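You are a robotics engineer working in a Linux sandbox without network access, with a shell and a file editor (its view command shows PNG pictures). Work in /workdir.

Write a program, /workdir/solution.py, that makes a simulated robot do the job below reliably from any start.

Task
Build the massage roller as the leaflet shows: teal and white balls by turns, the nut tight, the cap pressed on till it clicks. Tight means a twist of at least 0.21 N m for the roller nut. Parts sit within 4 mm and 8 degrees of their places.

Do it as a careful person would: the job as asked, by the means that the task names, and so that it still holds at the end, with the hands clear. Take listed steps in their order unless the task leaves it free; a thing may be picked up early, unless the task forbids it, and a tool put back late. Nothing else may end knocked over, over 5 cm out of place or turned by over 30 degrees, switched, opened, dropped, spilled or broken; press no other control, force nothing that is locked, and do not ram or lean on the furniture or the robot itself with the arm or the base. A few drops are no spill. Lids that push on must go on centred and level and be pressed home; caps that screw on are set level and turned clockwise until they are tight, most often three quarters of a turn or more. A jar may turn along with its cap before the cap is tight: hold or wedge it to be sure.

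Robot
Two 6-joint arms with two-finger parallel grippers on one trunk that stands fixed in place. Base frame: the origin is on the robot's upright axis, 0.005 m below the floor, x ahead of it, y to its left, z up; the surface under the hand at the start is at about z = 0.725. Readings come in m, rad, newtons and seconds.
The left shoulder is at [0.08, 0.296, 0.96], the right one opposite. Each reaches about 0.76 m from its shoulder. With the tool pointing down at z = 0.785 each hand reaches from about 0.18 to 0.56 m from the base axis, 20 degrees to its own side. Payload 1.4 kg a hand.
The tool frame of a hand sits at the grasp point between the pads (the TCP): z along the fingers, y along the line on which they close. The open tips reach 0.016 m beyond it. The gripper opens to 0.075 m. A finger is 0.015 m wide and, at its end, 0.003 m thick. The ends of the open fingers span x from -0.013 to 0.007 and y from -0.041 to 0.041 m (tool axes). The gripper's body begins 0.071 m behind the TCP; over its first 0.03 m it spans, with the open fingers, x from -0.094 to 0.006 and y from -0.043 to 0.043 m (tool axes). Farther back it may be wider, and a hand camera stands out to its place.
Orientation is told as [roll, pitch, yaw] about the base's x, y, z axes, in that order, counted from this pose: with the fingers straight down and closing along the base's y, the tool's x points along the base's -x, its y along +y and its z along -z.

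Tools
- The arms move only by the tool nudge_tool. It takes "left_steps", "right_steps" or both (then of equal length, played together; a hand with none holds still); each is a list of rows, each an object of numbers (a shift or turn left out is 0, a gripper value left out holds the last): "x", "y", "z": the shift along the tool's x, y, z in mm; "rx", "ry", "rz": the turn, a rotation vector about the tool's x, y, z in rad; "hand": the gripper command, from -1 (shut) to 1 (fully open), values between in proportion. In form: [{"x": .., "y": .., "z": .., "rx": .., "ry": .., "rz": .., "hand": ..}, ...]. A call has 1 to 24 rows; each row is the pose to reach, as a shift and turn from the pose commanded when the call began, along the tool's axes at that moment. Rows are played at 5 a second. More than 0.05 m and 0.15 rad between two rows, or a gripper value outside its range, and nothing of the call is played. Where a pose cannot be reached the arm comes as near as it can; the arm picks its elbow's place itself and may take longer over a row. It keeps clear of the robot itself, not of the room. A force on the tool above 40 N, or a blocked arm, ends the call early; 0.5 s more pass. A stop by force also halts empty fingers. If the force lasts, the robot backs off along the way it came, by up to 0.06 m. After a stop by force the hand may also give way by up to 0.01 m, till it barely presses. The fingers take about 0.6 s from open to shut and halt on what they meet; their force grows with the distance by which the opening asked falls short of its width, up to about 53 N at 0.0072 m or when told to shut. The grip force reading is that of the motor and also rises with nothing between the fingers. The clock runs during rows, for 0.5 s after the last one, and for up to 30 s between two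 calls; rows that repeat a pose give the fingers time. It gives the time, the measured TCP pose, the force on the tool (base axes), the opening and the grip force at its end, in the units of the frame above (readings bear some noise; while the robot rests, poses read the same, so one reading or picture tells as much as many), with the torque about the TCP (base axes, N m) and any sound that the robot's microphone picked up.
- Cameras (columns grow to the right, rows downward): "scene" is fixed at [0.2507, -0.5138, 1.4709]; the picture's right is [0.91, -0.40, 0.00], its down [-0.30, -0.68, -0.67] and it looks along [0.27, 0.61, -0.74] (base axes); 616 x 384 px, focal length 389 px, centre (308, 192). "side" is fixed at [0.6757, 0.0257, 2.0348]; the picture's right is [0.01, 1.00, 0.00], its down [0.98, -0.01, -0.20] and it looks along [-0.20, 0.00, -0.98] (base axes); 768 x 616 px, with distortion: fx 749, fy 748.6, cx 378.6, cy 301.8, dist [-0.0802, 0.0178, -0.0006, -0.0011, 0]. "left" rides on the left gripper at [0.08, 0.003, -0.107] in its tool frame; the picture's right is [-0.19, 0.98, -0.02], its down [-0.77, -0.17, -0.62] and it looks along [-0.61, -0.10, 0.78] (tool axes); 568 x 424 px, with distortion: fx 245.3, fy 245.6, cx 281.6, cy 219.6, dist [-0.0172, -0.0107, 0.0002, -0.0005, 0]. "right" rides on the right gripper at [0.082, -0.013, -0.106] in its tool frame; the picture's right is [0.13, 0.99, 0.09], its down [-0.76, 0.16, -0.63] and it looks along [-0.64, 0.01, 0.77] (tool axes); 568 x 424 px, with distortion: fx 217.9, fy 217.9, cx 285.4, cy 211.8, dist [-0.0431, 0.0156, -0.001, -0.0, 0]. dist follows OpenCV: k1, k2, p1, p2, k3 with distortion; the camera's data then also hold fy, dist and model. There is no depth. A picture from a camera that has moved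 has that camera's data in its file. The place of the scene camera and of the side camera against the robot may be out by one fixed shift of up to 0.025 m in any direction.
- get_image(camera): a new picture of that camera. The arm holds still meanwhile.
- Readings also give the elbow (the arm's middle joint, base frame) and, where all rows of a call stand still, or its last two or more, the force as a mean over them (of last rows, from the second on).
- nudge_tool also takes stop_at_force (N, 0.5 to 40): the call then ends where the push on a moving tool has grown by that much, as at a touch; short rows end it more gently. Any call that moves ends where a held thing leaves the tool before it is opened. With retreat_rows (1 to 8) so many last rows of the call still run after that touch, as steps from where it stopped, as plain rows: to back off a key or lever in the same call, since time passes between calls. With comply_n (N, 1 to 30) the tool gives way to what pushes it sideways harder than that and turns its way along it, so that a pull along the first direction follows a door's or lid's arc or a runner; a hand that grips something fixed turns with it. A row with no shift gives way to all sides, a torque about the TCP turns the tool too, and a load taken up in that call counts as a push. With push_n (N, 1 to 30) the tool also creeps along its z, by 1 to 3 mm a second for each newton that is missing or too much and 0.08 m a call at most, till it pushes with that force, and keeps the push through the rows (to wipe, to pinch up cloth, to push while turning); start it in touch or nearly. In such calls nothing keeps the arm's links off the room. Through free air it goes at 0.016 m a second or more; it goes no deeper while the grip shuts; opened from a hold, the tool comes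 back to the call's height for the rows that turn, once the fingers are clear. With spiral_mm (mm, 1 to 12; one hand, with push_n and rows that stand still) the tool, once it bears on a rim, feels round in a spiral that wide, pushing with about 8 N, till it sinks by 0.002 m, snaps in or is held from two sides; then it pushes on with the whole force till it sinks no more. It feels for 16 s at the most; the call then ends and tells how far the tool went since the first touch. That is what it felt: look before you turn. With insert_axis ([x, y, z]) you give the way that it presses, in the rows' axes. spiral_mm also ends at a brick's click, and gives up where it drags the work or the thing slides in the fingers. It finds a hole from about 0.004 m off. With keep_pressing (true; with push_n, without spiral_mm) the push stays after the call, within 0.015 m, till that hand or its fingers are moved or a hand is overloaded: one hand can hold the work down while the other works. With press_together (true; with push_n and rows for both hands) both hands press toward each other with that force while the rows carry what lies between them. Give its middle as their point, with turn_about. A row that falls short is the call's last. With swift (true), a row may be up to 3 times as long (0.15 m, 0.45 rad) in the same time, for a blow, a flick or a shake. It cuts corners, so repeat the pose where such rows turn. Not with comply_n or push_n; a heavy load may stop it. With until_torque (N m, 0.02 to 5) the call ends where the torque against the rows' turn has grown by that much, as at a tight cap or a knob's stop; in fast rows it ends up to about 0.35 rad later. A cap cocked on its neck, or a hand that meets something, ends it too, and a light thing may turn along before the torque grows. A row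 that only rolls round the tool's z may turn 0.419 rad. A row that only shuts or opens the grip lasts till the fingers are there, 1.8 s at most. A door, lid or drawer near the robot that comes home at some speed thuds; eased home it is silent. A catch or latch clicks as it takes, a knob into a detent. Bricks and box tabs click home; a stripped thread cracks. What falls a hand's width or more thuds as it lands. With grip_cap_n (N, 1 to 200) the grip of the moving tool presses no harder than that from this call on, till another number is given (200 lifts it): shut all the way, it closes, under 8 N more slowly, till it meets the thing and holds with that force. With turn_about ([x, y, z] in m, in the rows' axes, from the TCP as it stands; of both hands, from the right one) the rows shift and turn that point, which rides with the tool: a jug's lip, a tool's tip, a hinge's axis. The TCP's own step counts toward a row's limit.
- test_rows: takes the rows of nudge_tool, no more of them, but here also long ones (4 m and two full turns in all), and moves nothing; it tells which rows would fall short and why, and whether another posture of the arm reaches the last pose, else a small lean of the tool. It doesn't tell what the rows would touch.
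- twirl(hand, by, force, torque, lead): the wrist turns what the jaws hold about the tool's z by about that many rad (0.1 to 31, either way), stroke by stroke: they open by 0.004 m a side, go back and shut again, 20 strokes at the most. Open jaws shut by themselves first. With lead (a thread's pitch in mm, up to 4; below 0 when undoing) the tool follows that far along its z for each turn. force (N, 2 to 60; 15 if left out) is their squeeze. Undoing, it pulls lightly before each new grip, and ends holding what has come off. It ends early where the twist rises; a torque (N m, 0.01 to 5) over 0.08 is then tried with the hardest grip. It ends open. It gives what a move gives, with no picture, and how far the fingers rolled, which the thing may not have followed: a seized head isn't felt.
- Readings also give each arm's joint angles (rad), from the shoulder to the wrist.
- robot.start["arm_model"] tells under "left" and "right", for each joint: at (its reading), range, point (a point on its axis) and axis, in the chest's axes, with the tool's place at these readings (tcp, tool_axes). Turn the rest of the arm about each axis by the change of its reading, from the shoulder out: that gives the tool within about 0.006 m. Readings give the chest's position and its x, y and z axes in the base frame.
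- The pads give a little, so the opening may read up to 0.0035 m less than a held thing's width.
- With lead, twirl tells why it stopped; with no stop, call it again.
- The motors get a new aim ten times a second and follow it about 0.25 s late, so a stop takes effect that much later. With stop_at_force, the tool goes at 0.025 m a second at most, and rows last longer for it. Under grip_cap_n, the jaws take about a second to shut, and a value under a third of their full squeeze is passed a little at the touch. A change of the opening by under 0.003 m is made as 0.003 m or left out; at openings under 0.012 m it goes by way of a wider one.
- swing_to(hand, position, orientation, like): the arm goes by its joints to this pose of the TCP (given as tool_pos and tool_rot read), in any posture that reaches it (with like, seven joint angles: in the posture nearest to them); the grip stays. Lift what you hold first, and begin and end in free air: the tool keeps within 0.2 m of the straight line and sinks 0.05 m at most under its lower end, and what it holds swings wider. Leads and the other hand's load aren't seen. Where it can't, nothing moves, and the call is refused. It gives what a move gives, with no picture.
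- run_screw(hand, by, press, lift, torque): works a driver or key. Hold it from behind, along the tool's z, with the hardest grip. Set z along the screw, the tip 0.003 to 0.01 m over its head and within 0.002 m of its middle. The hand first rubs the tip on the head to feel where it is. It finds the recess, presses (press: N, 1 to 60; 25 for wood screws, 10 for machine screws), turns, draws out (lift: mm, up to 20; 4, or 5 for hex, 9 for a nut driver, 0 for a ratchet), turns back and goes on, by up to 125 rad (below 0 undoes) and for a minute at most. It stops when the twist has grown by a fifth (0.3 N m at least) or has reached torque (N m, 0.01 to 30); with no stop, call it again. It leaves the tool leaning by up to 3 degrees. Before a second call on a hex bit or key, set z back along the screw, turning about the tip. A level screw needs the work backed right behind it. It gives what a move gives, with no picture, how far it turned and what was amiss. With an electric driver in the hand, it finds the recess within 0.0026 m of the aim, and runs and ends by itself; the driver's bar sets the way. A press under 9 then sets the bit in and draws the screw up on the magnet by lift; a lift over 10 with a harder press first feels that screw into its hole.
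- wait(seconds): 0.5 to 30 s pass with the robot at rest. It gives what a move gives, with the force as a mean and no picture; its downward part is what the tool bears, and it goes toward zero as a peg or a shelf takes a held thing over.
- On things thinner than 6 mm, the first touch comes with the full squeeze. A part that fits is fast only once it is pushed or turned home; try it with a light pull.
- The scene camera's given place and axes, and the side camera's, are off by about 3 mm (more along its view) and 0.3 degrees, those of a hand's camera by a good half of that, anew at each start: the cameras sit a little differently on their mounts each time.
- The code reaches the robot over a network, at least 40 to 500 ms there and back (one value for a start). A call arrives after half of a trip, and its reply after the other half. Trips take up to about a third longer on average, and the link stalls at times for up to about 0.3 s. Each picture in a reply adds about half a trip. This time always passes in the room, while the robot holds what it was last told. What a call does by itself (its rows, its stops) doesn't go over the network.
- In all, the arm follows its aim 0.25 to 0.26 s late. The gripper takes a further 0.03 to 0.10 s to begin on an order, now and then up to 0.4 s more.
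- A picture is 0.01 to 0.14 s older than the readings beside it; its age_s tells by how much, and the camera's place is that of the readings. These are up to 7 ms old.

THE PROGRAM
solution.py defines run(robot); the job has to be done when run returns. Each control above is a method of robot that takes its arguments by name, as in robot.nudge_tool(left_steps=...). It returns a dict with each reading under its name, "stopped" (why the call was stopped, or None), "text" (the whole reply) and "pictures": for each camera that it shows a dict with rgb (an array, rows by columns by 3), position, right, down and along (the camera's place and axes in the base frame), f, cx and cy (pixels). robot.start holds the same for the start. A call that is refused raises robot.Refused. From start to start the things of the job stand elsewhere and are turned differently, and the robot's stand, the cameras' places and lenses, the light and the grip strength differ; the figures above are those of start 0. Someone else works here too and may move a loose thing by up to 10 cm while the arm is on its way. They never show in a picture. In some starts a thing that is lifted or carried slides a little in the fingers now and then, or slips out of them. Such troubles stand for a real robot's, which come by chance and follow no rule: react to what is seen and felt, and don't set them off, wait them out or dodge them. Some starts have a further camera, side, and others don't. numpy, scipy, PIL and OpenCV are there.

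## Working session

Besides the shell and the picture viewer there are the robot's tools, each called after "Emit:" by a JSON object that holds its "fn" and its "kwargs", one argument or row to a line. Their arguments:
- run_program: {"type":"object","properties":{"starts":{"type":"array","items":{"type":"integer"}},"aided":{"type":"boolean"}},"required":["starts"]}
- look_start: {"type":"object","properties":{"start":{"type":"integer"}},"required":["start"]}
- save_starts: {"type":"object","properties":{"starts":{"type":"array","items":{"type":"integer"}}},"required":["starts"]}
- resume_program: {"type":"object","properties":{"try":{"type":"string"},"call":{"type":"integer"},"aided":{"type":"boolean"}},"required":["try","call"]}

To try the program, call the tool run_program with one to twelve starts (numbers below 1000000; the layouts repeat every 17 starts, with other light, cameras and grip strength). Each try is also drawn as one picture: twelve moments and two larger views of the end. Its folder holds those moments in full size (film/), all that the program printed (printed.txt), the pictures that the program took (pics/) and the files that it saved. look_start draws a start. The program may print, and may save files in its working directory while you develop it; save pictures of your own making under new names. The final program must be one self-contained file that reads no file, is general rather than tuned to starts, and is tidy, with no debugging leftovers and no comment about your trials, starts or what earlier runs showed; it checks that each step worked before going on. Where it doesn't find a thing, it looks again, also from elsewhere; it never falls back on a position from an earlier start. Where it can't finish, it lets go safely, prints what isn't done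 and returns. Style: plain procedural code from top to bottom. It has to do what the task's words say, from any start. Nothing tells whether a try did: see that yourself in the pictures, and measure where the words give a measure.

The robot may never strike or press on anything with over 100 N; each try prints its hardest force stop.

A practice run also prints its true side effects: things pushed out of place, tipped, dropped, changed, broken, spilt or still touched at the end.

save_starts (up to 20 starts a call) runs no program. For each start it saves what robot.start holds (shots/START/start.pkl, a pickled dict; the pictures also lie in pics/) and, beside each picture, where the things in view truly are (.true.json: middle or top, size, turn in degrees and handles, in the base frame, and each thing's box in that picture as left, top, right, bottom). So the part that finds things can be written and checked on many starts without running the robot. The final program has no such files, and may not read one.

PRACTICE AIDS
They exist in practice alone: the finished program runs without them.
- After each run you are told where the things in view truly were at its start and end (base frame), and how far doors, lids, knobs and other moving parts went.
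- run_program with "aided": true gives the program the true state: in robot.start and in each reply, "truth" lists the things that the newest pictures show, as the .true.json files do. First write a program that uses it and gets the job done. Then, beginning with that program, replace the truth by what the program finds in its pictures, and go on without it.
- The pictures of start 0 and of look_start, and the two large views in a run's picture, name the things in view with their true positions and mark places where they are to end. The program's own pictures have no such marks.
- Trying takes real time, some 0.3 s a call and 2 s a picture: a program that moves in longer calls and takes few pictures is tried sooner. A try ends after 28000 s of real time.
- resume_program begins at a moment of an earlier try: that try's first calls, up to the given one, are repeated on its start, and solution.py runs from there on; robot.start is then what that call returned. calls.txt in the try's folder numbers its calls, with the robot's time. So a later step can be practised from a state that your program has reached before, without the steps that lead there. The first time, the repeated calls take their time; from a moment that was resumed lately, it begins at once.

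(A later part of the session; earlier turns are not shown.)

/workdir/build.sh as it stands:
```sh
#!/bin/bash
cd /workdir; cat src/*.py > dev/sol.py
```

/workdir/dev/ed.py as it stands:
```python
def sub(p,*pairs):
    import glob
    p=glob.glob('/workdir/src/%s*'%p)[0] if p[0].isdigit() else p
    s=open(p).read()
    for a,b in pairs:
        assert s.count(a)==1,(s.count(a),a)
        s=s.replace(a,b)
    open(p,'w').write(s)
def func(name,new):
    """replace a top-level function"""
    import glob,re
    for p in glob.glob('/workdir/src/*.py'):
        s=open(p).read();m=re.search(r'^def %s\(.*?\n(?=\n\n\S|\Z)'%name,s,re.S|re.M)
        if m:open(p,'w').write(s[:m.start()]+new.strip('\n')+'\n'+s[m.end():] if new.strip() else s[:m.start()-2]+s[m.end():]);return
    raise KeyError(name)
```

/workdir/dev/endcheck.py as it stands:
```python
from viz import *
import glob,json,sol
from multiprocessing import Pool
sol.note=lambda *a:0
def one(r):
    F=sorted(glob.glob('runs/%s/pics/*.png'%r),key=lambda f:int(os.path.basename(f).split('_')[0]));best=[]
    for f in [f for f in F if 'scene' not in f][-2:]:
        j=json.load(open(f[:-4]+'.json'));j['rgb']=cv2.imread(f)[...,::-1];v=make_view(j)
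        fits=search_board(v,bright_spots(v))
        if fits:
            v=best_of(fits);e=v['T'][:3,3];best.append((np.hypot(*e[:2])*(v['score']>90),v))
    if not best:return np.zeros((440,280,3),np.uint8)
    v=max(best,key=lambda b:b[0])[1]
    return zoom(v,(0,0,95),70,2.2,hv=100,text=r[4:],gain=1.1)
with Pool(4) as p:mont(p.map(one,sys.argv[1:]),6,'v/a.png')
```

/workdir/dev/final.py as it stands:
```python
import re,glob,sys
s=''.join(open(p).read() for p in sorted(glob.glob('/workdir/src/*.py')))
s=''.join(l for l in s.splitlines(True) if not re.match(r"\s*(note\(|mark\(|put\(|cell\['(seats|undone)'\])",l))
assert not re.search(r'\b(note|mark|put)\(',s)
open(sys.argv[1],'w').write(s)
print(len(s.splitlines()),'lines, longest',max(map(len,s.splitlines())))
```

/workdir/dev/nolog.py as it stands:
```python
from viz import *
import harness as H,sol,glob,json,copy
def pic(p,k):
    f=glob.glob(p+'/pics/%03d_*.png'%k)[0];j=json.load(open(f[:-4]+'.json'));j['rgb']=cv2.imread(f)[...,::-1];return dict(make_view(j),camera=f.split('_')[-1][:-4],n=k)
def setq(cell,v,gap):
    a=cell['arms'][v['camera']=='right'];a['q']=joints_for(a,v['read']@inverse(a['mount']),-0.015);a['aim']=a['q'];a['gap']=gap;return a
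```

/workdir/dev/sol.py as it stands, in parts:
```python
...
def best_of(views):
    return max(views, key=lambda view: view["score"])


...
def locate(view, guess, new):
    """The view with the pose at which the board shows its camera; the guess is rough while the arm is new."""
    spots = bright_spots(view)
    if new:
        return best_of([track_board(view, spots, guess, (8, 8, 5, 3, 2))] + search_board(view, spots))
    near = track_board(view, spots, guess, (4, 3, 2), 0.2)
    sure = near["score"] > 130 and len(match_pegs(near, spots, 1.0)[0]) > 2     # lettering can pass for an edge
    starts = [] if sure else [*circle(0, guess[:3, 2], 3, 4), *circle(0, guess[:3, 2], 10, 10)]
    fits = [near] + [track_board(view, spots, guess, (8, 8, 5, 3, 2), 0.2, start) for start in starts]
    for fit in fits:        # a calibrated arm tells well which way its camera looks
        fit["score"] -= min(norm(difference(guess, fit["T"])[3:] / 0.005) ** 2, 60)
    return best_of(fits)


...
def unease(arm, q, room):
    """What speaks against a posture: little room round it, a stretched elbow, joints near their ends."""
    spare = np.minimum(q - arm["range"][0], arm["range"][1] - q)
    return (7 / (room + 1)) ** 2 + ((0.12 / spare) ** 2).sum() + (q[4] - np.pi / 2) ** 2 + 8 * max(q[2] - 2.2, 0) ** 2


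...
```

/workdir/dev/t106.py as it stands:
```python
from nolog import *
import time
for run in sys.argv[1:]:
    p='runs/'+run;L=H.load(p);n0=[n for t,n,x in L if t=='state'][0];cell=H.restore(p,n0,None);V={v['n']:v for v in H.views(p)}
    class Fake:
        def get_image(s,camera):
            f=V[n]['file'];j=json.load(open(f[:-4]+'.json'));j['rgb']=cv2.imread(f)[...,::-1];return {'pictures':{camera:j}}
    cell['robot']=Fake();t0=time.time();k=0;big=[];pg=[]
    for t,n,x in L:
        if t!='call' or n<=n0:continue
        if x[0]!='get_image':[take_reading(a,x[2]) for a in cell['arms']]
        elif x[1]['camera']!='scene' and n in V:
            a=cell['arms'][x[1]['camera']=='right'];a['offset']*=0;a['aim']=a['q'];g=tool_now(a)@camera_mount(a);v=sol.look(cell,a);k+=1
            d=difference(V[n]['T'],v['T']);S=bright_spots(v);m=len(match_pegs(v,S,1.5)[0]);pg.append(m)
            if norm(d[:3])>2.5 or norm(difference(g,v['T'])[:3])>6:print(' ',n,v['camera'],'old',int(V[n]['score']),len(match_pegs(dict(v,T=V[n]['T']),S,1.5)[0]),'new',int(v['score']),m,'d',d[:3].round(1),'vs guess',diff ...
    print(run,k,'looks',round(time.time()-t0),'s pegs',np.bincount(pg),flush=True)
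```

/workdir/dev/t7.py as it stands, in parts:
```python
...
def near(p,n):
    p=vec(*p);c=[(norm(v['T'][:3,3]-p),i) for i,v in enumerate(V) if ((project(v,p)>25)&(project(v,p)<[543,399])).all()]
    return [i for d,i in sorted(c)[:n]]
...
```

View /workdir/v/a.png

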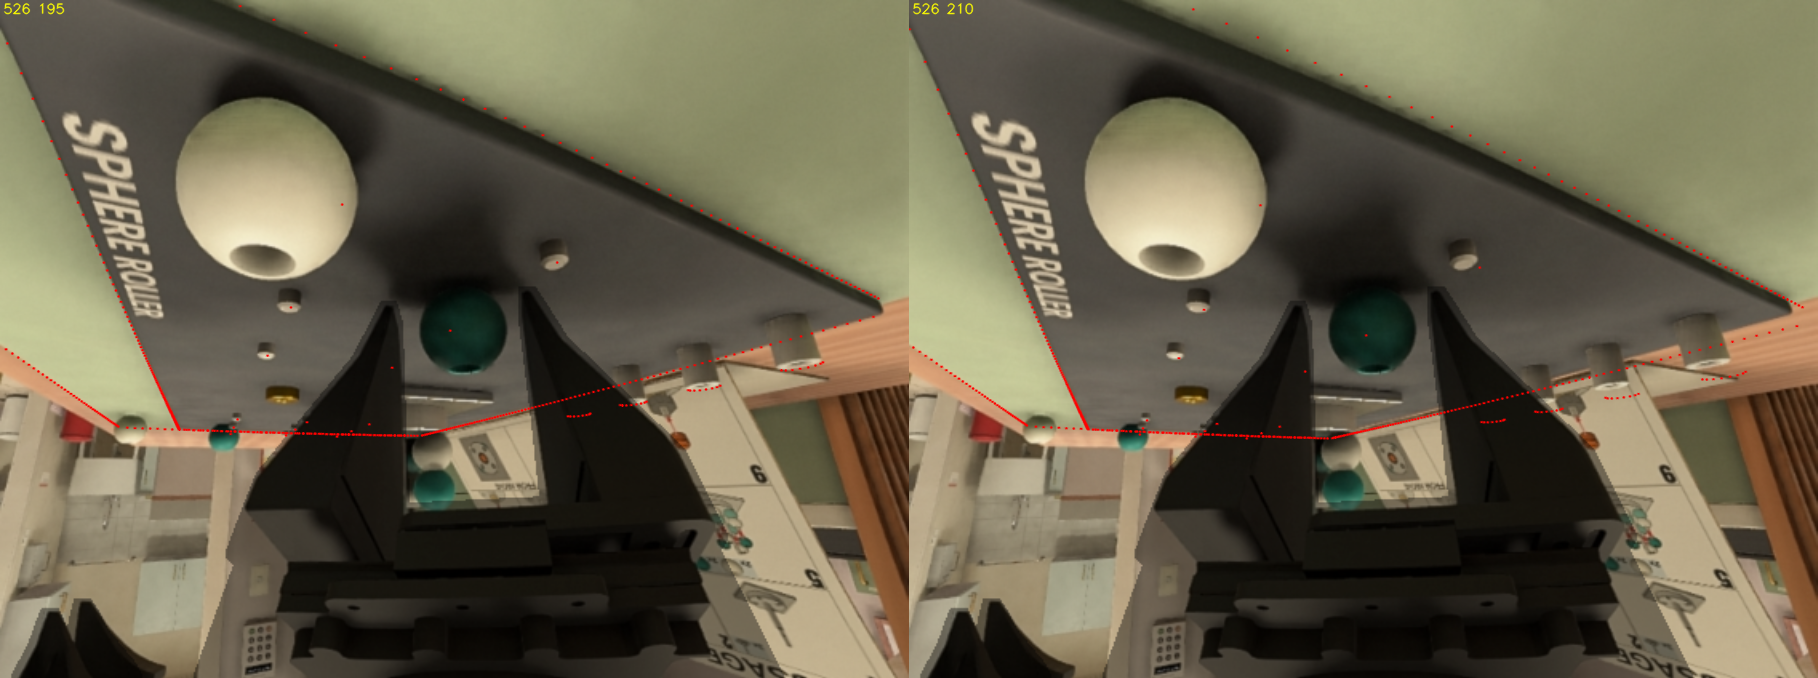

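```bash
cd /workdir && python - <<'E'
import sys;sys.path.insert(0,'dev')
from ed import *
sub('45',('''    return best_of(fits)
''','''    return best_of([near] + [fit for fit in fits if fit["score"] > 1.15 * near["score"]])
'''))
sub('65',('a stretched elbow','a sharply bent elbow'))
E
./build.sh; (python dev/t106.py 043_start408 032_start202 028_start103 032_start208 032_start209 032_start210 > /tmp/a.txt & python dev/t106.py 038_start306 028_start102 041_start310 032_start211 028_start100 > /tmp/b.txt; wait); cat /tmp/a.txt /tmp/b.txt | cut -c1-140 | head -120; awk 'length>120' dev/sol.py | grep -v "note(" | head
```

```text
  375 right old 138 0 new 230 4 d [10.4  7.6 -8.4] vs guess [ 6.5  0.4 -3.1]
  378 right old 145 0 new 217 4 d [10.8  7.2 -7.2] vs guess [ 6.1  0.  -2.4]
  387 right old 143 0 new 206 3 d [10.6  7.9 -6.8] vs guess [ 5.1  0.9 -2. ]
  392 right old 177 0 new 228 3 d [ 11.9  10.  -10. ] vs guess [ 8.5  2.8 -4.3]
  592 right old 171 3 new 177 3 d [ 0. -0. -0.] vs guess [ 6.5 -0.3 -1.2]
043_start408 209 looks 38 s pegs [17 22 18 30 32 34  6 14 19  9  3  2  1  2]
032_start202 309 looks 54 s pegs [21 11 34 43 44 82 35 21 13  1  0  3  1]
  604 right old 74 0 new 62 0 d [ 2.1 -2.5  1.4] vs guess [ 1.1 -0.1 -0.5]
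  606 right old 51 0 new 47 0 d [2.9 0.  0.1] vs guess [ 2.2  1.7 -1.1]
028_start103 410 looks 65 s pegs [22 28 41 46 70 39 72 24 12  6 14 10 17  5  4]
  38 left old 68 0 new 68 0 d [-0.  -0.2 -0.2] vs guess [-0.9  2.7 -5.4]
  124 left old 52 0 new 49 0 d [ 1.9 -0.   3.3] vs guess [-0.3 -0.5 -1.4]
  376 right old 252 7 new 251 7 d [ 0.  -0.1  0.1] vs guess [-6.   1.3 -3.3]
  769 right old 228 8 new 224 8 d [0.1 0.  0.1] vs guess [-5.9  1.3 -3.8]
032_start208 347 looks 61 s pegs [18 39 35 59 90 50 18 13 11  8  1  3  0  1  0  1]
032_start209 287 looks 45 s pegs [23  9 29 31 78 28 34 27 14  7  1  6]
  298 left old 232 6 new 233 6 d [0. 0. 0.] vs guess [ 4.6 -0.9 -4.6]
032_start210 293 looks 56 s pegs [34 15 37 19 59 61 35 23  8  0  1  1]
038_start306 143 looks 20 s pegs [15  3  7 13 13 17 17 13 18 11 11  3  0  2]
  75 left old 19 0 new 17 0 d [-1.2  2.4 -1.4] vs guess [0. 0. 0.]
  705 right old 147 0 new 206 3 d [ 3.9  2.  -2.4] vs guess [ 5.9  0.4 -2.8]
  722 right old 253 4 new 247 4 d [ 0.1 -0.   0.1] vs guess [ 6.3  2.5 -3.9]
  1210 right old 288 7 new 283 7 d [0.2 0.  0.2] vs guess [ 6.4  1.  -4. ]
  1497 right old 301 8 new 295 8 d [-0.1 -0.1  0.1] vs guess [ 8.8 -0.5 -5.5]
028_start102 523 looks 80 s pegs [36 37 31 47 37 40 51 48 54 46 36 19 22 12  6  1]
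  38 left old 42 0 new 42 0 d [0. 0. 0.] vs guess [ 0.7  2.1 -5.7]
  40 left old 66 0 new 56 0 d [-3.3 -3.   2.5] vs guess [-1.4  0.9 -2.6]
  81 right old 58 0 new 44 0 d [-0.6 -0.2 -0.3] vs guess [-3.2  0.2 -5.3]
  364 right old 237 7 new 237 7 d [0.1 0.1 0.1] vs guess [-6.2  0.4 -3.2]
041_start310 312 looks 55 s pegs [16 23 34 45 76 30 40 26  9  4  4  1  2  1  0  1]
032_start211 309 looks 49 s pegs [22 30 15 18 59 54 55 23 27  5  1]
  970 right old 181 0 new 302 6 d [-3.6 -2.9  3. ] vs guess [-5.4 -1.5 -1. ]
028_start100 487 looks 75 s pegs [25 31 41 57 64 58 68 39 30 23 23 14  5  6  2  1]
```

```bash
cd /workdir && python dev/final.py solution.py && cp solution.py old/final_044.py && cp -r src old/src_044 && diff old/final_042.py solution.py; python -c "import ast;ast.parse(open('solution.py').read())"; grep -n "note(\|put(\|mark(\|open(\|pickle" solution.py
```

```text
2060 lines, longest 120
1037c1037,1038
<     starts = [*circle(0, guess[:3, 2], 3, 4), *circle(0, guess[:3, 2], 10, 10)] if near["score"] < 130 else []
---
>     sure = near["score"] > 130 and len(match_pegs(near, spots, 1.0)[0]) > 2     # lettering can pass for an edge
>     starts = [] if sure else [*circle(0, guess[:3, 2], 3, 4), *circle(0, guess[:3, 2], 10, 10)]
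1041c1042
<     return best_of(fits)
---
>     return best_of([near] + [fit for fit in fits if fit["score"] > 1.15 * near["score"]])
1471c1472
<     """What speaks against a posture: little room round it, a stretched elbow, joints near their ends."""
---
>     """What speaks against a posture: little room round it, a sharply bent elbow, joints near their ends."""
```

Emit:
{"fn": "run_program", "kwargs": {
  "starts": [408,500,501,502,503,504,505,506,507,508,509,510]
}}

```text
start 408: the program ran to its end; ended at 2111 s after 1104 calls; force stops 0; side effects: none; picture: runs/044_start408/film.png
truly, at the start (base frame, m): steel rod middle [0.627, 0.233, 0.773], turned -47.0 degrees; steel rod middle [0.616, 0.204, 0.773], turned 6.0 degrees; steel rod middle [0.618, 0.182, 0.773], turned -72.0 degrees; steel rod middle [0.625, 0.141, 0.773], turned 33.0 degrees; massage ball middle [0.53, 0.256, 0.734], turned -128.0 degrees; massage ball middle [0.395, -0.245, 0.726], turned -163.0 degrees; massage ball middle [0.465, 0.189, 0.734], turned 178.0 degrees; massage ball middle [0.466, 0.128, 0.734], turned 57.0 degrees; massage ball middle [0.439, -0.034, 0.734], turned -116.0 degrees; massage ball middle [0.427, -0.136, 0.734], turned -137.0 degrees; massage ball middle [0.317, -0.237, 0.726], turned -96.0 degrees; massage ball middle [0.346, -0.159, 0.734], turned 92.0 degrees; massage ball middle [0.413, 0.2, 0.734], turned 36.0 degrees; massage ball middle [0.42, 0.291, 0.734], turned -131.0 degrees; massage ball middle [0.37, 0.175, 0.734], turned -58.0 degrees; massage ball middle [0.294, -0.071, 0.726], turned 49.0 degrees
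truly, at the end (base frame, m): steel rod middle [0.498, 0.063, 0.785], turned -49.0 degrees; steel rod middle [0.539, 0.059, 0.785], turned -12.0 degrees; steel rod middle [0.535, 0.019, 0.785], turned -19.0 degrees; steel rod middle [0.495, 0.022, 0.785], turned 9.0 degrees; massage ball middle [0.535, 0.019, 0.762], turned -178.0 degrees; massage ball middle [0.495, 0.022, 0.816], turned -116.0 degrees; massage ball middle [0.539, 0.06, 0.789], turned -175.0 degrees; massage ball middle [0.498, 0.063, 0.789], turned 86.0 degrees; massage ball middle [0.495, 0.022, 0.762], turned -160.0 degrees; massage ball middle [0.536, 0.019, 0.816], turned 178.0 degrees; massage ball middle [0.536, 0.019, 0.789], turned -49.0 degrees; massage ball middle [0.499, 0.063, 0.762], turned 95.0 degrees; massage ball middle [0.499, 0.063, 0.816], turned -73.0 degrees; massage ball middle [0.539, 0.059, 0.816], turned -32.0 degrees; massage ball middle [0.495, 0.022, 0.789], turned -70.0 degrees; massage ball middle [0.539, 0.06, 0.762], turned 139.0 degrees
The massage roller is built.

start 500: the program ran to its end; ended at 1930 s after 1057 calls; force stops 0; side effects: none; picture: runs/044_start500/film.png
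truly, at the start (base frame, m): steel rod middle [0.62, 0.226, 0.781], turned -119.0 degrees; steel rod middle [0.623, 0.172, 0.781], turned 143.0 degrees; steel rod middle [0.616, 0.103, 0.781], turned -7.0 degrees; steel rod middle [0.6, 0.056, 0.781], turned -132.0 degrees; massage ball middle [0.47, 0.221, 0.741], turned -1.0 degrees; massage ball middle [0.429, -0.21, 0.741], turned -100.0 degrees; massage ball middle [0.506, 0.181, 0.741], turned 73.0 degrees; massage ball middle [0.436, -0.167, 0.741], turned -91.0 degrees; massage ball middle [0.413, 0.152, 0.741], turned 155.0 degrees; massage ball middle [0.471, 0.126, 0.741], turned 141.0 degrees; massage ball middle [0.326, -0.218, 0.741], turned 60.0 degrees; massage ball middle [0.375, 0.22, 0.741], turned 83.0 degrees; massage ball middle [0.403, -0.074, 0.741], turned -103.0 degrees; massage ball middle [0.383, -0.144, 0.741], turned 119.0 degrees; massage ball middle [0.351, 0.121, 0.741], turned 145.0 degrees; massage ball middle [0.323, -0.125, 0.741], turned -43.0 degrees
truly, at the end (base frame, m): steel rod middle [0.479, 0.016, 0.793], turned -155.0 degrees; steel rod middle [0.475, -0.025, 0.793], turned 116.0 degrees; steel rod middle [0.516, -0.029, 0.793], turned -14.0 degrees; massage ball middle [0.479, 0.016, 0.823], turned -56.0 degrees; massage ball middle [0.52, 0.012, 0.823], turned -127.0 degrees; massage ball middle [0.479, 0.016, 0.769], turned 33.0 degrees; massage ball middle [0.475, -0.025, 0.823], turned -101.0 degrees; massage ball middle [0.516, -0.029, 0.796], turned 148.0 degrees; massage ball middle [0.516, -0.029, 0.823], turned 34.0 degrees; massage ball middle [0.479, 0.016, 0.796], turned 67.0 degrees; massage ball middle [0.52, 0.012, 0.796], turned 80.0 degrees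; massage ball middle [0.475, -0.025, 0.796], turned -97.0 degrees; massage ball middle [0.475, -0.025, 0.769], turned 93.0 degrees; massage ball middle [0.516, -0.029, 0.769], turned 73.0 degrees; massage ball middle [0.52, 0.012, 0.769], turned -102.0 degrees; end plate middle [0.497, -0.006, 0.848], turned 86.0 degrees
The massage roller is built.

start 501: the program ran to its end; ended at 1776 s after 1004 calls; force stops 0; side effects: none; picture: runs/044_start501/film.png
truly, at the start (base frame, m): steel rod middle [0.61, 0.152, 0.784], turned -48.0 degrees; steel rod middle [0.608, 0.096, 0.784], turned -102.0 degrees; steel rod middle [0.597, 0.074, 0.784], turned -33.0 degrees; steel rod middle [0.609, 0.048, 0.784], turned 106.0 degrees; massage ball middle [0.478, -0.208, 0.744], turned 6.0 degrees; massage ball middle [0.437, -0.35, 0.736], turned -53.0 degrees; massage ball middle [0.471, 0.108, 0.744], turned -113.0 degrees; massage ball middle [0.464, -0.146, 0.744], turned 140.0 degrees; massage ball middle [0.39, 0.174, 0.744], turned -63.0 degrees; massage ball middle [0.368, -0.275, 0.744], turned 52.0 degrees; massage ball middle [0.471, 0.033, 0.744], turned -108.0 degrees; massage ball middle [0.358, -0.196, 0.744], turned 102.0 degrees; massage ball middle [0.418, 0.096, 0.744], turned -90.0 degrees; massage ball middle [0.473, 0.168, 0.744], turned -3.0 degrees; massage ball middle [0.376, -0.001, 0.744], turned 4.0 degrees; massage ball middle [0.369, -0.108, 0.744], turned 120.0 degrees
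truly, at the end (base frame, m): steel rod middle [0.495, -0.037, 0.796], turned -62.0 degrees; steel rod middle [0.536, -0.039, 0.796], turned -136.0 degrees; steel rod middle [0.534, -0.08, 0.796], turned -51.0 degrees; steel rod middle [0.493, -0.078, 0.796], turned 123.0 degrees; massage ball middle [0.494, -0.078, 0.799], turned 15.0 degrees; massage ball middle [0.536, -0.039, 0.772], turned 56.0 degrees; massage ball middle [0.536, -0.038, 0.799], turned -95.0 degrees; massage ball middle [0.536, -0.038, 0.826], turned 95.0 degrees; massage ball middle [0.494, -0.078, 0.826], turned -1.0 degrees; massage ball middle [0.534, -0.079, 0.826], turned 62.0 degrees; massage ball middle [0.534, -0.079, 0.799], turned -75.0 degrees; massage ball middle [0.495, -0.037, 0.772], turned 109.0 degrees; massage ball middle [0.495, -0.037, 0.826], turned -82.0 degrees; massage ball middle [0.495, -0.037, 0.799], turned -34.0 degrees; massage ball middle [0.535, -0.08, 0.772], turned -7.0 degrees; massage ball middle [0.493, -0.078, 0.772], turned 85.0 degrees
The massage roller is built.

start 502: the program ran to its end; ended at 1765 s after 1048 calls; force stops 0; side effects: none; picture: runs/044_start502/film.png
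truly, at the start (base frame, m): steel rod middle [0.585, 0.347, 0.784], turned 52.0 degrees; steel rod middle [0.569, 0.331, 0.784], turned 80.0 degrees; steel rod middle [0.59, 0.266, 0.784], turned -71.0 degrees; steel rod middle [0.579, 0.224, 0.784], turned 108.0 degrees; massage ball middle [0.462, 0.364, 0.744], turned 173.0 degrees; massage ball middle [0.559, -0.15, 0.736], turned -178.0 degrees; massage ball middle [0.451, 0.294, 0.744], turned -125.0 degrees; massage ball middle [0.359, 0.366, 0.744], turned -45.0 degrees; massage ball middle [0.447, 0.252, 0.744], turned 6.0 degrees; massage ball middle [0.467, 0.004, 0.744], turned 9.0 degrees; massage ball middle [0.365, -0.17, 0.736], turned 30.0 degrees; massage ball middle [0.493, -0.046, 0.744], turned 40.0 degrees; massage ball middle [0.364, 0.225, 0.744], turned 143.0 degrees; massage ball middle [0.35, -0.104, 0.736], turned -162.0 degrees; massage ball middle [0.297, 0.135, 0.737], turned -163.0 degrees; massage ball middle [0.321, -0.018, 0.736], turned -37.0 degrees
truly, at the end (base frame, m): steel rod middle [0.536, 0.116, 0.796], turned 96.0 degrees; steel rod middle [0.532, 0.157, 0.796], turned -8.0 degrees; steel rod middle [0.491, 0.153, 0.796], turned -109.0 degrees; steel rod middle [0.495, 0.112, 0.796], turned 98.0 degrees; massage ball middle [0.536, 0.116, 0.772], turned 110.0 degrees; massage ball middle [0.495, 0.112, 0.826], turned -77.0 degrees; massage ball middle [0.49, 0.153, 0.826], turned -102.0 degrees; massage ball middle [0.535, 0.116, 0.799], turned -30.0 degrees; massage ball middle [0.532, 0.157, 0.826], turned 105.0 degrees; massage ball middle [0.535, 0.116, 0.826], turned 45.0 degrees; massage ball middle [0.532, 0.157, 0.772], turned -15.0 degrees; massage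 ball middle [0.495, 0.112, 0.799], turned 131.0 degrees; massage ball middle [0.532, 0.156, 0.799], turned 179.0 degrees; massage ball middle [0.491, 0.153, 0.799], turned -170.0 degrees; massage ball middle [0.491, 0.153, 0.772], turned 141.0 degrees; massage ball middle [0.495, 0.112, 0.772], turned 68.0 degrees
The massage roller is built.

start 503: the program ran to its end; ended at 1865 s after 1038 calls; force stops 0; side effects: none; picture: runs/044_start503/film.png
truly, at the start (base frame, m): steel rod middle [0.547, 0.199, 0.791], turned 172.0 degrees; steel rod middle [0.549, 0.166, 0.791], turned -118.0 degrees; steel rod middle [0.563, 0.103, 0.791], turned -108.0 degrees; steel rod middle [0.573, 0.055, 0.791], turned -122.0 degrees; massage ball middle [0.401, 0.233, 0.751], turned -31.0 degrees; massage ball middle [0.391, -0.221, 0.751], turned 152.0 degrees; massage ball middle [0.368, -0.183, 0.751], turned -163.0 degrees; massage ball middle [0.405, 0.163, 0.751], turned 113.0 degrees; massage ball middle [0.315, 0.192, 0.751], turned 61.0 degrees; massage ball middle [0.4, 0.104, 0.751], turned -142.0 degrees; massage ball middle [0.249, -0.204, 0.743], turned -87.0 degrees; massage ball middle [0.389, -0.134, 0.751], turned 98.0 degrees; massage ball middle [0.267, 0.147, 0.744], turned 101.0 degrees; massage ball middle [0.252, -0.116, 0.743], turned -94.0 degrees; massage ball middle [0.359, -0.101, 0.751], turned -95.0 degrees; massage ball middle [0.304, 0.027, 0.751], turned -98.0 degrees
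truly, at the end (base frame, m): steel rod middle [0.481, 0.004, 0.803], turned 131.0 degrees; steel rod middle [0.479, -0.037, 0.803], turned -109.0 degrees; steel rod middle [0.441, 0.006, 0.803], turned -125.0 degrees; steel rod middle [0.438, -0.035, 0.803], turned -132.0 degrees; massage ball middle [0.48, -0.037, 0.779], turned -58.0 degrees; massage ball middle [0.48, -0.037, 0.806], turned -169.0 degrees; massage ball middle [0.439, -0.035, 0.806], turned -92.0 degrees; massage ball middle [0.441, 0.006, 0.806], turned 96.0 degrees; massage ball middle [0.482, 0.004, 0.779], turned 19.0 degrees; massage ball middle [0.441, 0.006, 0.779], turned -175.0 degrees; massage ball middle [0.439, -0.035, 0.833], turned 80.0 degrees; massage ball middle [0.482, 0.004, 0.806], turned 47.0 degrees; massage ball middle [0.44, 0.006, 0.833], turned 62.0 degrees; massage ball middle [0.481, 0.004, 0.833], turned 177.0 degrees; massage ball middle [0.48, -0.037, 0.833], turned -166.0 degrees; massage ball middle [0.439, -0.035, 0.779], turned -116.0 degrees
The massage roller is built.

start 504: the program ran to its end; ended at 1923 s after 1143 calls; force stops 0; side effects: none; picture: runs/044_start504/film.png
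truly, at the start (base frame, m): steel rod middle [0.579, 0.201, 0.778], turned -60.0 degrees; steel rod middle [0.598, 0.115, 0.778], turned 19.0 degrees; steel rod middle [0.584, 0.093, 0.778], turned -110.0 degrees; steel rod middle [0.589, 0.032, 0.778], turned 41.0 degrees; massage ball middle [0.546, 0.273, 0.73], turned 73.0 degrees; massage ball middle [0.438, -0.28, 0.738], turned -150.0 degrees; massage ball middle [0.458, 0.147, 0.738], turned 129.0 degrees; massage ball middle [0.435, -0.189, 0.738], turned -79.0 degrees; massage ball middle [0.428, -0.131, 0.738], turned 38.0 degrees; massage ball middle [0.472, 0.063, 0.738], turned 161.0 degrees; massage ball middle [0.363, -0.327, 0.73], turned -4.0 degrees; massage ball middle [0.36, 0.195, 0.738], turned 36.0 degrees; massage ball middle [0.34, 0.152, 0.738], turned -58.0 degrees; massage ball middle [0.37, -0.215, 0.738], turned -175.0 degrees; massage ball middle [0.376, 0.037, 0.738], turned -144.0 degrees; massage ball middle [0.353, -0.147, 0.738], turned -68.0 degrees
truly, at the end (base frame, m): steel rod middle [0.474, -0.018, 0.79], turned -87.0 degrees; steel rod middle [0.514, -0.06, 0.79], turned 37.0 degrees; steel rod middle [0.515, -0.019, 0.79], turned -138.0 degrees; steel rod middle [0.473, -0.059, 0.79], turned 31.0 degrees; massage ball middle [0.513, -0.06, 0.82], turned -61.0 degrees; massage ball middle [0.473, -0.058, 0.82], turned -14.0 degrees; massage ball middle [0.515, -0.019, 0.793], turned 113.0 degrees; massage ball middle [0.473, -0.018, 0.793], turned -71.0 degrees; massage ball middle [0.473, -0.059, 0.766], turned 120.0 degrees; massage ball middle [0.474, -0.018, 0.766], turned 130.0 degrees; massage ball middle [0.515, -0.019, 0.82], turned 130.0 degrees;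 massage ball middle [0.474, -0.018, 0.82], turned 1.0 degrees; massage ball middle [0.473, -0.059, 0.793], turned -76.0 degrees; massage ball middle [0.514, -0.06, 0.793], turned -130.0 degrees; massage ball middle [0.514, -0.06, 0.766], turned -100.0 degrees; massage ball middle [0.515, -0.019, 0.766], turned -15.0 degrees
The massage roller is built.

start 505: the program ran to its end; ended at 1892 s after 1046 calls; force stops 0; side effects: none; picture: runs/044_start505/film.png
truly, at the start (base frame, m): steel rod middle [0.628, 0.267, 0.783], turned -167.0 degrees; steel rod middle [0.618, 0.24, 0.783], turned -48.0 degrees; steel rod middle [0.614, 0.174, 0.783], turned 178.0 degrees; steel rod middle [0.617, 0.137, 0.783], turned 113.0 degrees; massage ball middle [0.515, 0.326, 0.736], turned -65.0 degrees; massage ball middle [0.474, -0.229, 0.735], turned -161.0 degrees; massage ball middle [0.466, 0.21, 0.743], turned 67.0 degrees; massage ball middle [0.464, -0.123, 0.743], turned 166.0 degrees; massage ball middle [0.401, 0.29, 0.743], turned 97.0 degrees; massage ball middle [0.361, -0.041, 0.743], turned 42.0 degrees; massage ball middle [0.319, -0.207, 0.735], turned -157.0 degrees; massage ball middle [0.442, -0.014, 0.743], turned -133.0 degrees; massage ball middle [0.462, 0.165, 0.743], turned -99.0 degrees; massage ball middle [0.304, -0.057, 0.735], turned -51.0 degrees; massage ball middle [0.38, 0.161, 0.743], turned -11.0 degrees; massage ball middle [0.41, 0.229, 0.743], turned 17.0 degrees
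truly, at the end (base frame, m): steel rod middle [0.543, 0.033, 0.795], turned -125.0 degrees; steel rod middle [0.546, 0.074, 0.795], turned -99.0 degrees; steel rod middle [0.505, 0.077, 0.795], turned 153.0 degrees; steel rod middle [0.503, 0.036, 0.795], turned 104.0 degrees; massage ball middle [0.544, 0.033, 0.825], turned 152.0 degrees; massage ball middle [0.547, 0.074, 0.825], turned -70.0 degrees; massage ball middle [0.546, 0.074, 0.798], turned 58.0 degrees; massage ball middle [0.502, 0.036, 0.825], turned 156.0 degrees; massage ball middle [0.505, 0.077, 0.798], turned 55.0 degrees; massage ball middle [0.505, 0.077, 0.771], turned 48.0 degrees; massage ball middle [0.546, 0.074, 0.771], turned -59.0 degrees; massage ball middle [0.503, 0.035, 0.798], turned -145.0 degrees; massage ball middle [0.505, 0.076, 0.825], turned -139.0 degrees; massage ball middle [0.503, 0.035, 0.771], turned -100.0 degrees; massage ball middle [0.543, 0.033, 0.771], turned -37.0 degrees; massage ball middle [0.543, 0.034, 0.798], turned -32.0 degrees
The massage roller is built.

start 506: the program ran to its end; ended at 2003 s after 1004 calls; force stops 0; side effects: none; picture: runs/044_start506/film.png
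truly, at the start (base frame, m): steel rod middle [0.587, 0.184, 0.783], turned 120.0 degrees; steel rod middle [0.569, 0.118, 0.783], turned 44.0 degrees; steel rod middle [0.582, 0.077, 0.783], turned -94.0 degrees; steel rod middle [0.558, 0.029, 0.783], turned -70.0 degrees; massage ball middle [0.428, 0.244, 0.735], turned 160.0 degrees; massage ball middle [0.462, 0.165, 0.743], turned 71.0 degrees; massage ball middle [0.459, 0.091, 0.743], turned -70.0 degrees; massage ball middle [0.38, 0.046, 0.743], turned -150.0 degrees; massage ball middle [0.433, -0.14, 0.743], turned 130.0 degrees; massage ball middle [0.413, -0.192, 0.743], turned 115.0 degrees; massage ball middle [0.395, 0.183, 0.743], turned -23.0 degrees; massage ball middle [0.309, -0.241, 0.743], turned -134.0 degrees; massage ball middle [0.35, -0.232, 0.743], turned 106.0 degrees; massage ball middle [0.376, 0.106, 0.743], turned 164.0 degrees; massage ball middle [0.417, -0.286, 0.743], turned -175.0 degrees; massage ball middle [0.254, -0.147, 0.735], turned 150.0 degrees
truly, at the end (base frame, m): steel rod middle [0.454, -0.029, 0.795], turned 84.0 degrees; steel rod middle [0.495, -0.032, 0.795], turned -1.0 degrees; steel rod middle [0.492, -0.073, 0.795], turned -61.0 degrees; steel rod middle [0.451, -0.071, 0.795], turned -72.0 degrees; massage ball middle [0.493, -0.074, 0.825], turned 67.0 degrees; massage ball middle [0.454, -0.03, 0.798], turned 48.0 degrees; massage ball middle [0.454, -0.03, 0.771], turned -77.0 degrees; massage ball middle [0.492, -0.073, 0.798], turned -153.0 degrees; massage ball middle [0.495, -0.033, 0.825], turned 157.0 degrees; massage ball middle [0.492, -0.073, 0.771], turned 142.0 degrees; massage ball middle [0.452, -0.07, 0.771], turned -15.0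 degrees; massage ball middle [0.454, -0.029, 0.825], turned -117.0 degrees; massage ball middle [0.495, -0.032, 0.798], turned 79.0 degrees; massage ball middle [0.495, -0.033, 0.771], turned 109.0 degrees; massage ball middle [0.452, -0.071, 0.798], turned -57.0 degrees; massage ball middle [0.451, -0.07, 0.825], turned 121.0 degrees
The massage roller is built.

start 507: the program ran to its end; ended at 1714 s after 1003 calls; force stops 0; side effects: none; picture: runs/044_start507/film.png
truly, at the start (base frame, m): steel rod middle [0.599, 0.246, 0.773], turned 9.0 degrees; steel rod middle [0.595, 0.211, 0.773], turned -71.0 degrees; steel rod middle [0.569, 0.16, 0.773], turned -166.0 degrees; steel rod middle [0.593, 0.097, 0.773], turned 36.0 degrees; massage ball middle [0.477, 0.333, 0.725], turned -173.0 degrees; massage ball middle [0.427, -0.248, 0.725], turned 108.0 degrees; massage ball middle [0.468, 0.222, 0.733], turned 114.0 degrees; massage ball middle [0.401, -0.162, 0.733], turned 167.0 degrees; massage ball middle [0.338, 0.261, 0.733], turned -120.0 degrees; massage ball middle [0.498, 0.126, 0.733], turned 113.0 degrees; massage ball middle [0.287, -0.179, 0.725], turned -86.0 degrees; massage ball middle [0.455, -0.075, 0.733], turned -50.0 degrees; massage ball middle [0.36, -0.112, 0.733], turned 35.0 degrees; massage ball middle [0.288, -0.067, 0.725], turned 11.0 degrees; massage ball middle [0.336, 0.118, 0.733], turned 174.0 degrees; massage ball middle [0.362, 0.206, 0.733], turned 91.0 degrees
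truly, at the end (base frame, m): steel rod middle [0.507, 0.039, 0.785], turned -36.0 degrees; steel rod middle [0.507, -0.002, 0.785], turned -27.0 degrees; steel rod middle [0.466, 0.039, 0.785], turned 176.0 degrees; steel rod middle [0.466, -0.002, 0.785], turned 25.0 degrees; massage ball middle [0.467, 0.039, 0.815], turned 51.0 degrees; massage ball middle [0.466, -0.002, 0.815], turned -145.0 degrees; massage ball middle [0.507, -0.002, 0.761], turned 74.0 degrees; massage ball middle [0.466, -0.002, 0.761], turned -132.0 degrees; massage ball middle [0.507, 0.039, 0.815], turned -139.0 degrees; massage ball middle [0.466, 0.039, 0.761], turned 86.0 degrees; massage ball middle [0.507, -0.003, 0.788], turned -61.0 degrees; massage ball middle [0.506, -0.002, 0.815], turned -96.0 degrees; massage ball middle [0.507, 0.039, 0.788], turned 3.0 degrees; massage ball middle [0.466, 0.039, 0.788], turned 21.0 degrees; massage ball middle [0.466, -0.002, 0.788], turned -170.0 degrees; massage ball middle [0.507, 0.038, 0.761], turned 46.0 degrees
The massage roller is built.

start 508: the program ran to its end; ended at 2053 s after 1099 calls; force stops 0; side effects: none; picture: runs/044_start508/film.png
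truly, at the start (base frame, m): steel rod middle [0.603, 0.251, 0.783], turned -173.0 degrees; steel rod middle [0.604, 0.23, 0.783], turned 124.0 degrees; steel rod middle [0.581, 0.155, 0.783], turned -65.0 degrees; steel rod middle [0.597, 0.104, 0.783], turned -4.0 degrees; massage ball middle [0.432, 0.261, 0.743], turned 126.0 degrees; massage ball middle [0.48, -0.207, 0.743], turned 69.0 degrees; massage ball middle [0.387, -0.124, 0.743], turned -112.0 degrees; massage ball middle [0.494, -0.127, 0.743], turned 72.0 degrees; massage ball middle [0.415, 0.161, 0.743], turned 73.0 degrees; massage ball middle [0.446, 0.133, 0.743], turned -162.0 degrees; massage ball middle [0.322, -0.193, 0.735], turned 158.0 degrees; massage ball middle [0.347, 0.188, 0.743], turned -59.0 degrees; massage ball middle [0.447, -0.078, 0.743], turned 85.0 degrees; massage ball middle [0.377, -0.189, 0.743], turned -110.0 degrees; massage ball middle [0.349, 0.067, 0.743], turned -55.0 degrees; massage ball middle [0.478, 0.17, 0.743], turned 64.0 degrees
truly, at the end (base frame, m): steel rod middle [0.534, 0.042, 0.795], turned 178.0 degrees; steel rod middle [0.536, 0.001, 0.795], turned 133.0 degrees; steel rod middle [0.493, 0.04, 0.795], turned -83.0 degrees; steel rod middle [0.496, -0.001, 0.795], turned -13.0 degrees; massage ball middle [0.494, 0.04, 0.825], turned 69.0 degrees; massage ball middle [0.496, -0.001, 0.771], turned 106.0 degrees; massage ball middle [0.534, 0.042, 0.798], turned -67.0 degrees; massage ball middle [0.496, 0.0, 0.825], turned 17.0 degrees; massage ball middle [0.494, 0.04, 0.798], turned 51.0 degrees; massage ball middle [0.537, 0.001, 0.825], turned -170.0 degrees; massage ball middle [0.536, 0.001, 0.798], turned 170.0 degrees; massage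 ball middle [0.496, -0.001, 0.798], turned -73.0 degrees; massage ball middle [0.536, 0.001, 0.771], turned 63.0 degrees; massage ball middle [0.534, 0.042, 0.771], turned -160.0 degrees; massage ball middle [0.493, 0.04, 0.771], turned -101.0 degrees; massage ball middle [0.535, 0.043, 0.825], turned 92.0 degrees
The massage roller is built.

start 509: the program ran to its end; ended at 1873 s after 1043 calls; force stops 0; side effects: none; picture: runs/044_start509/film.png
truly, at the start (base frame, m): steel rod middle [0.562, 0.361, 0.786], turned -94.0 degrees; steel rod middle [0.541, 0.334, 0.786], turned -48.0 degrees; steel rod middle [0.575, 0.269, 0.786], turned -114.0 degrees; steel rod middle [0.576, 0.227, 0.786], turned 131.0 degrees; massage ball middle [0.419, 0.354, 0.746], turned -56.0 degrees; massage ball middle [0.438, -0.148, 0.739], turned -168.0 degrees; massage ball middle [0.407, 0.289, 0.746], turned 88.0 degrees; massage ball middle [0.413, -0.028, 0.746], turned 137.0 degrees; massage ball middle [0.373, 0.091, 0.746], turned 110.0 degrees; massage ball middle [0.388, 0.222, 0.746], turned -106.0 degrees; massage ball middle [0.34, 0.3, 0.746], turned -53.0 degrees; massage ball middle [0.291, 0.344, 0.746], turned -134.0 degrees; massage ball middle [0.321, 0.187, 0.746], turned 97.0 degrees; massage ball middle [0.322, -0.079, 0.746], turned 35.0 degrees; massage ball middle [0.373, -0.045, 0.746], turned -42.0 degrees; massage ball middle [0.262, -0.001, 0.738], turned -51.0 degrees
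truly, at the end (base frame, m): steel rod middle [0.491, 0.109, 0.798], turned -51.0 degrees; steel rod middle [0.488, 0.15, 0.798], turned -91.0 degrees; steel rod middle [0.45, 0.106, 0.798], turned -126.0 degrees; steel rod middle [0.447, 0.147, 0.798], turned 95.0 degrees; massage ball middle [0.447, 0.147, 0.828], turned -109.0 degrees; massage ball middle [0.45, 0.107, 0.828], turned 169.0 degrees; massage ball middle [0.487, 0.15, 0.801], turned 133.0 degrees; massage ball middle [0.447, 0.147, 0.801], turned 136.0 degrees; massage ball middle [0.45, 0.106, 0.774], turned 131.0 degrees; massage ball middle [0.492, 0.11, 0.774], turned -158.0 degrees; massage ball middle [0.487, 0.15, 0.828], turned 72.0 degrees; massage ball middle [0.492, 0.11, 0.828], turned -89.0 degrees; massage ball middle [0.451, 0.106, 0.801], turned 93.0 degrees; massage ball middle [0.487, 0.15, 0.774], turned -10.0 degrees; massage ball middle [0.447, 0.147, 0.774], turned -63.0 degrees; massage ball middle [0.492, 0.109, 0.801], turned -14.0 degrees
The massage roller is built.

start 510: the program ran to its end; ended at 1970 s after 1093 calls; force stops 0; side effects: none; picture: runs/044_start510/film.png
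truly, at the start (base frame, m): steel rod middle [0.627, 0.234, 0.784], turned -47.0 degrees; steel rod middle [0.616, 0.204, 0.784], turned 7.0 degrees; steel rod middle [0.618, 0.183, 0.784], turned -72.0 degrees; steel rod middle [0.625, 0.141, 0.784], turned 33.0 degrees; massage ball middle [0.53, 0.256, 0.744], turned -128.0 degrees; massage ball middle [0.395, -0.245, 0.736], turned -163.0 degrees; massage ball middle [0.465, 0.189, 0.744], turned 178.0 degrees; massage ball middle [0.466, 0.128, 0.744], turned 57.0 degrees; massage ball middle [0.439, -0.034, 0.744], turned -116.0 degrees; massage ball middle [0.427, -0.135, 0.744], turned -137.0 degrees; massage ball middle [0.317, -0.237, 0.736], turned -96.0 degrees; massage ball middle [0.346, -0.159, 0.744], turned 92.0 degrees; massage ball middle [0.413, 0.2, 0.744], turned 36.0 degrees; massage ball middle [0.42, 0.291, 0.744], turned -131.0 degrees; massage ball middle [0.37, 0.176, 0.744], turned -58.0 degrees; massage ball middle [0.294, -0.071, 0.736], turned 49.0 degrees
truly, at the end (base frame, m): steel rod middle [0.499, 0.063, 0.796], turned -76.0 degrees; steel rod middle [0.539, 0.059, 0.796], turned -3.0 degrees; steel rod middle [0.536, 0.019, 0.796], turned -19.0 degrees; steel rod middle [0.495, 0.022, 0.796], turned 12.0 degrees; massage ball middle [0.498, 0.063, 0.772], turned -162.0 degrees; massage ball middle [0.496, 0.022, 0.826], turned -108.0 degrees; massage ball middle [0.498, 0.062, 0.826], turned 106.0 degrees; massage ball middle [0.536, 0.019, 0.799], turned 91.0 degrees; massage ball middle [0.495, 0.021, 0.772], turned -161.0 degrees; massage ball middle [0.539, 0.059, 0.799], turned -101.0 degrees; massage ball middle [0.498, 0.062, 0.799], turned -61.0 degrees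; massage ball middle [0.536, 0.018, 0.772], turned 96.0 degrees; massage ball middle [0.536, 0.019, 0.826], turned -71.0 degrees; massage ball middle [0.539, 0.06, 0.826], turned -18.0 degrees; massage ball middle [0.495, 0.021, 0.799], turned -74.0 degrees; massage ball middle [0.539, 0.06, 0.772], turned 154.0 degrees
The massage roller is built.
```

```bash
cd /workdir && python dev/endcheck.py 044_start408 044_start500 044_start501 044_start502 044_start503 044_start504 && cp v/a.png v/e1.png && python dev/endcheck.py 044_start505 044_start506 044_start507 044_start508 044_start509 044_start510 && python -c "
import cv2,numpy as np
cv2.imwrite('v/a.png',np.vstack([cv2.imread('v/e1.png'),cv2.imread('v/a.png')]))"; for r in runs/044_*; do echo $r $(grep -c . $r/calls.txt) scene:$(ls $r/pics | grep -c "scene.png"); done; head -3 runs/044_start504/calls.txt
```

```text
runs/044_start408 1104 scene:3
runs/044_start500 1057 scene:2
runs/044_start501 1004 scene:2
runs/044_start502 1048 scene:2
runs/044_start503 1038 scene:3
runs/044_start504 1143 scene:2
runs/044_start505 1046 scene:2
runs/044_start506 1004 scene:2
runs/044_start507 1003 scene:2
runs/044_start508 1099 scene:3
runs/044_start509 1043 scene:2
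runs/044_start510 1093 scene:3
1 2.8 s nudge_tool
2 5.6 s nudge_tool
3 7.5 s nudge_tool
```

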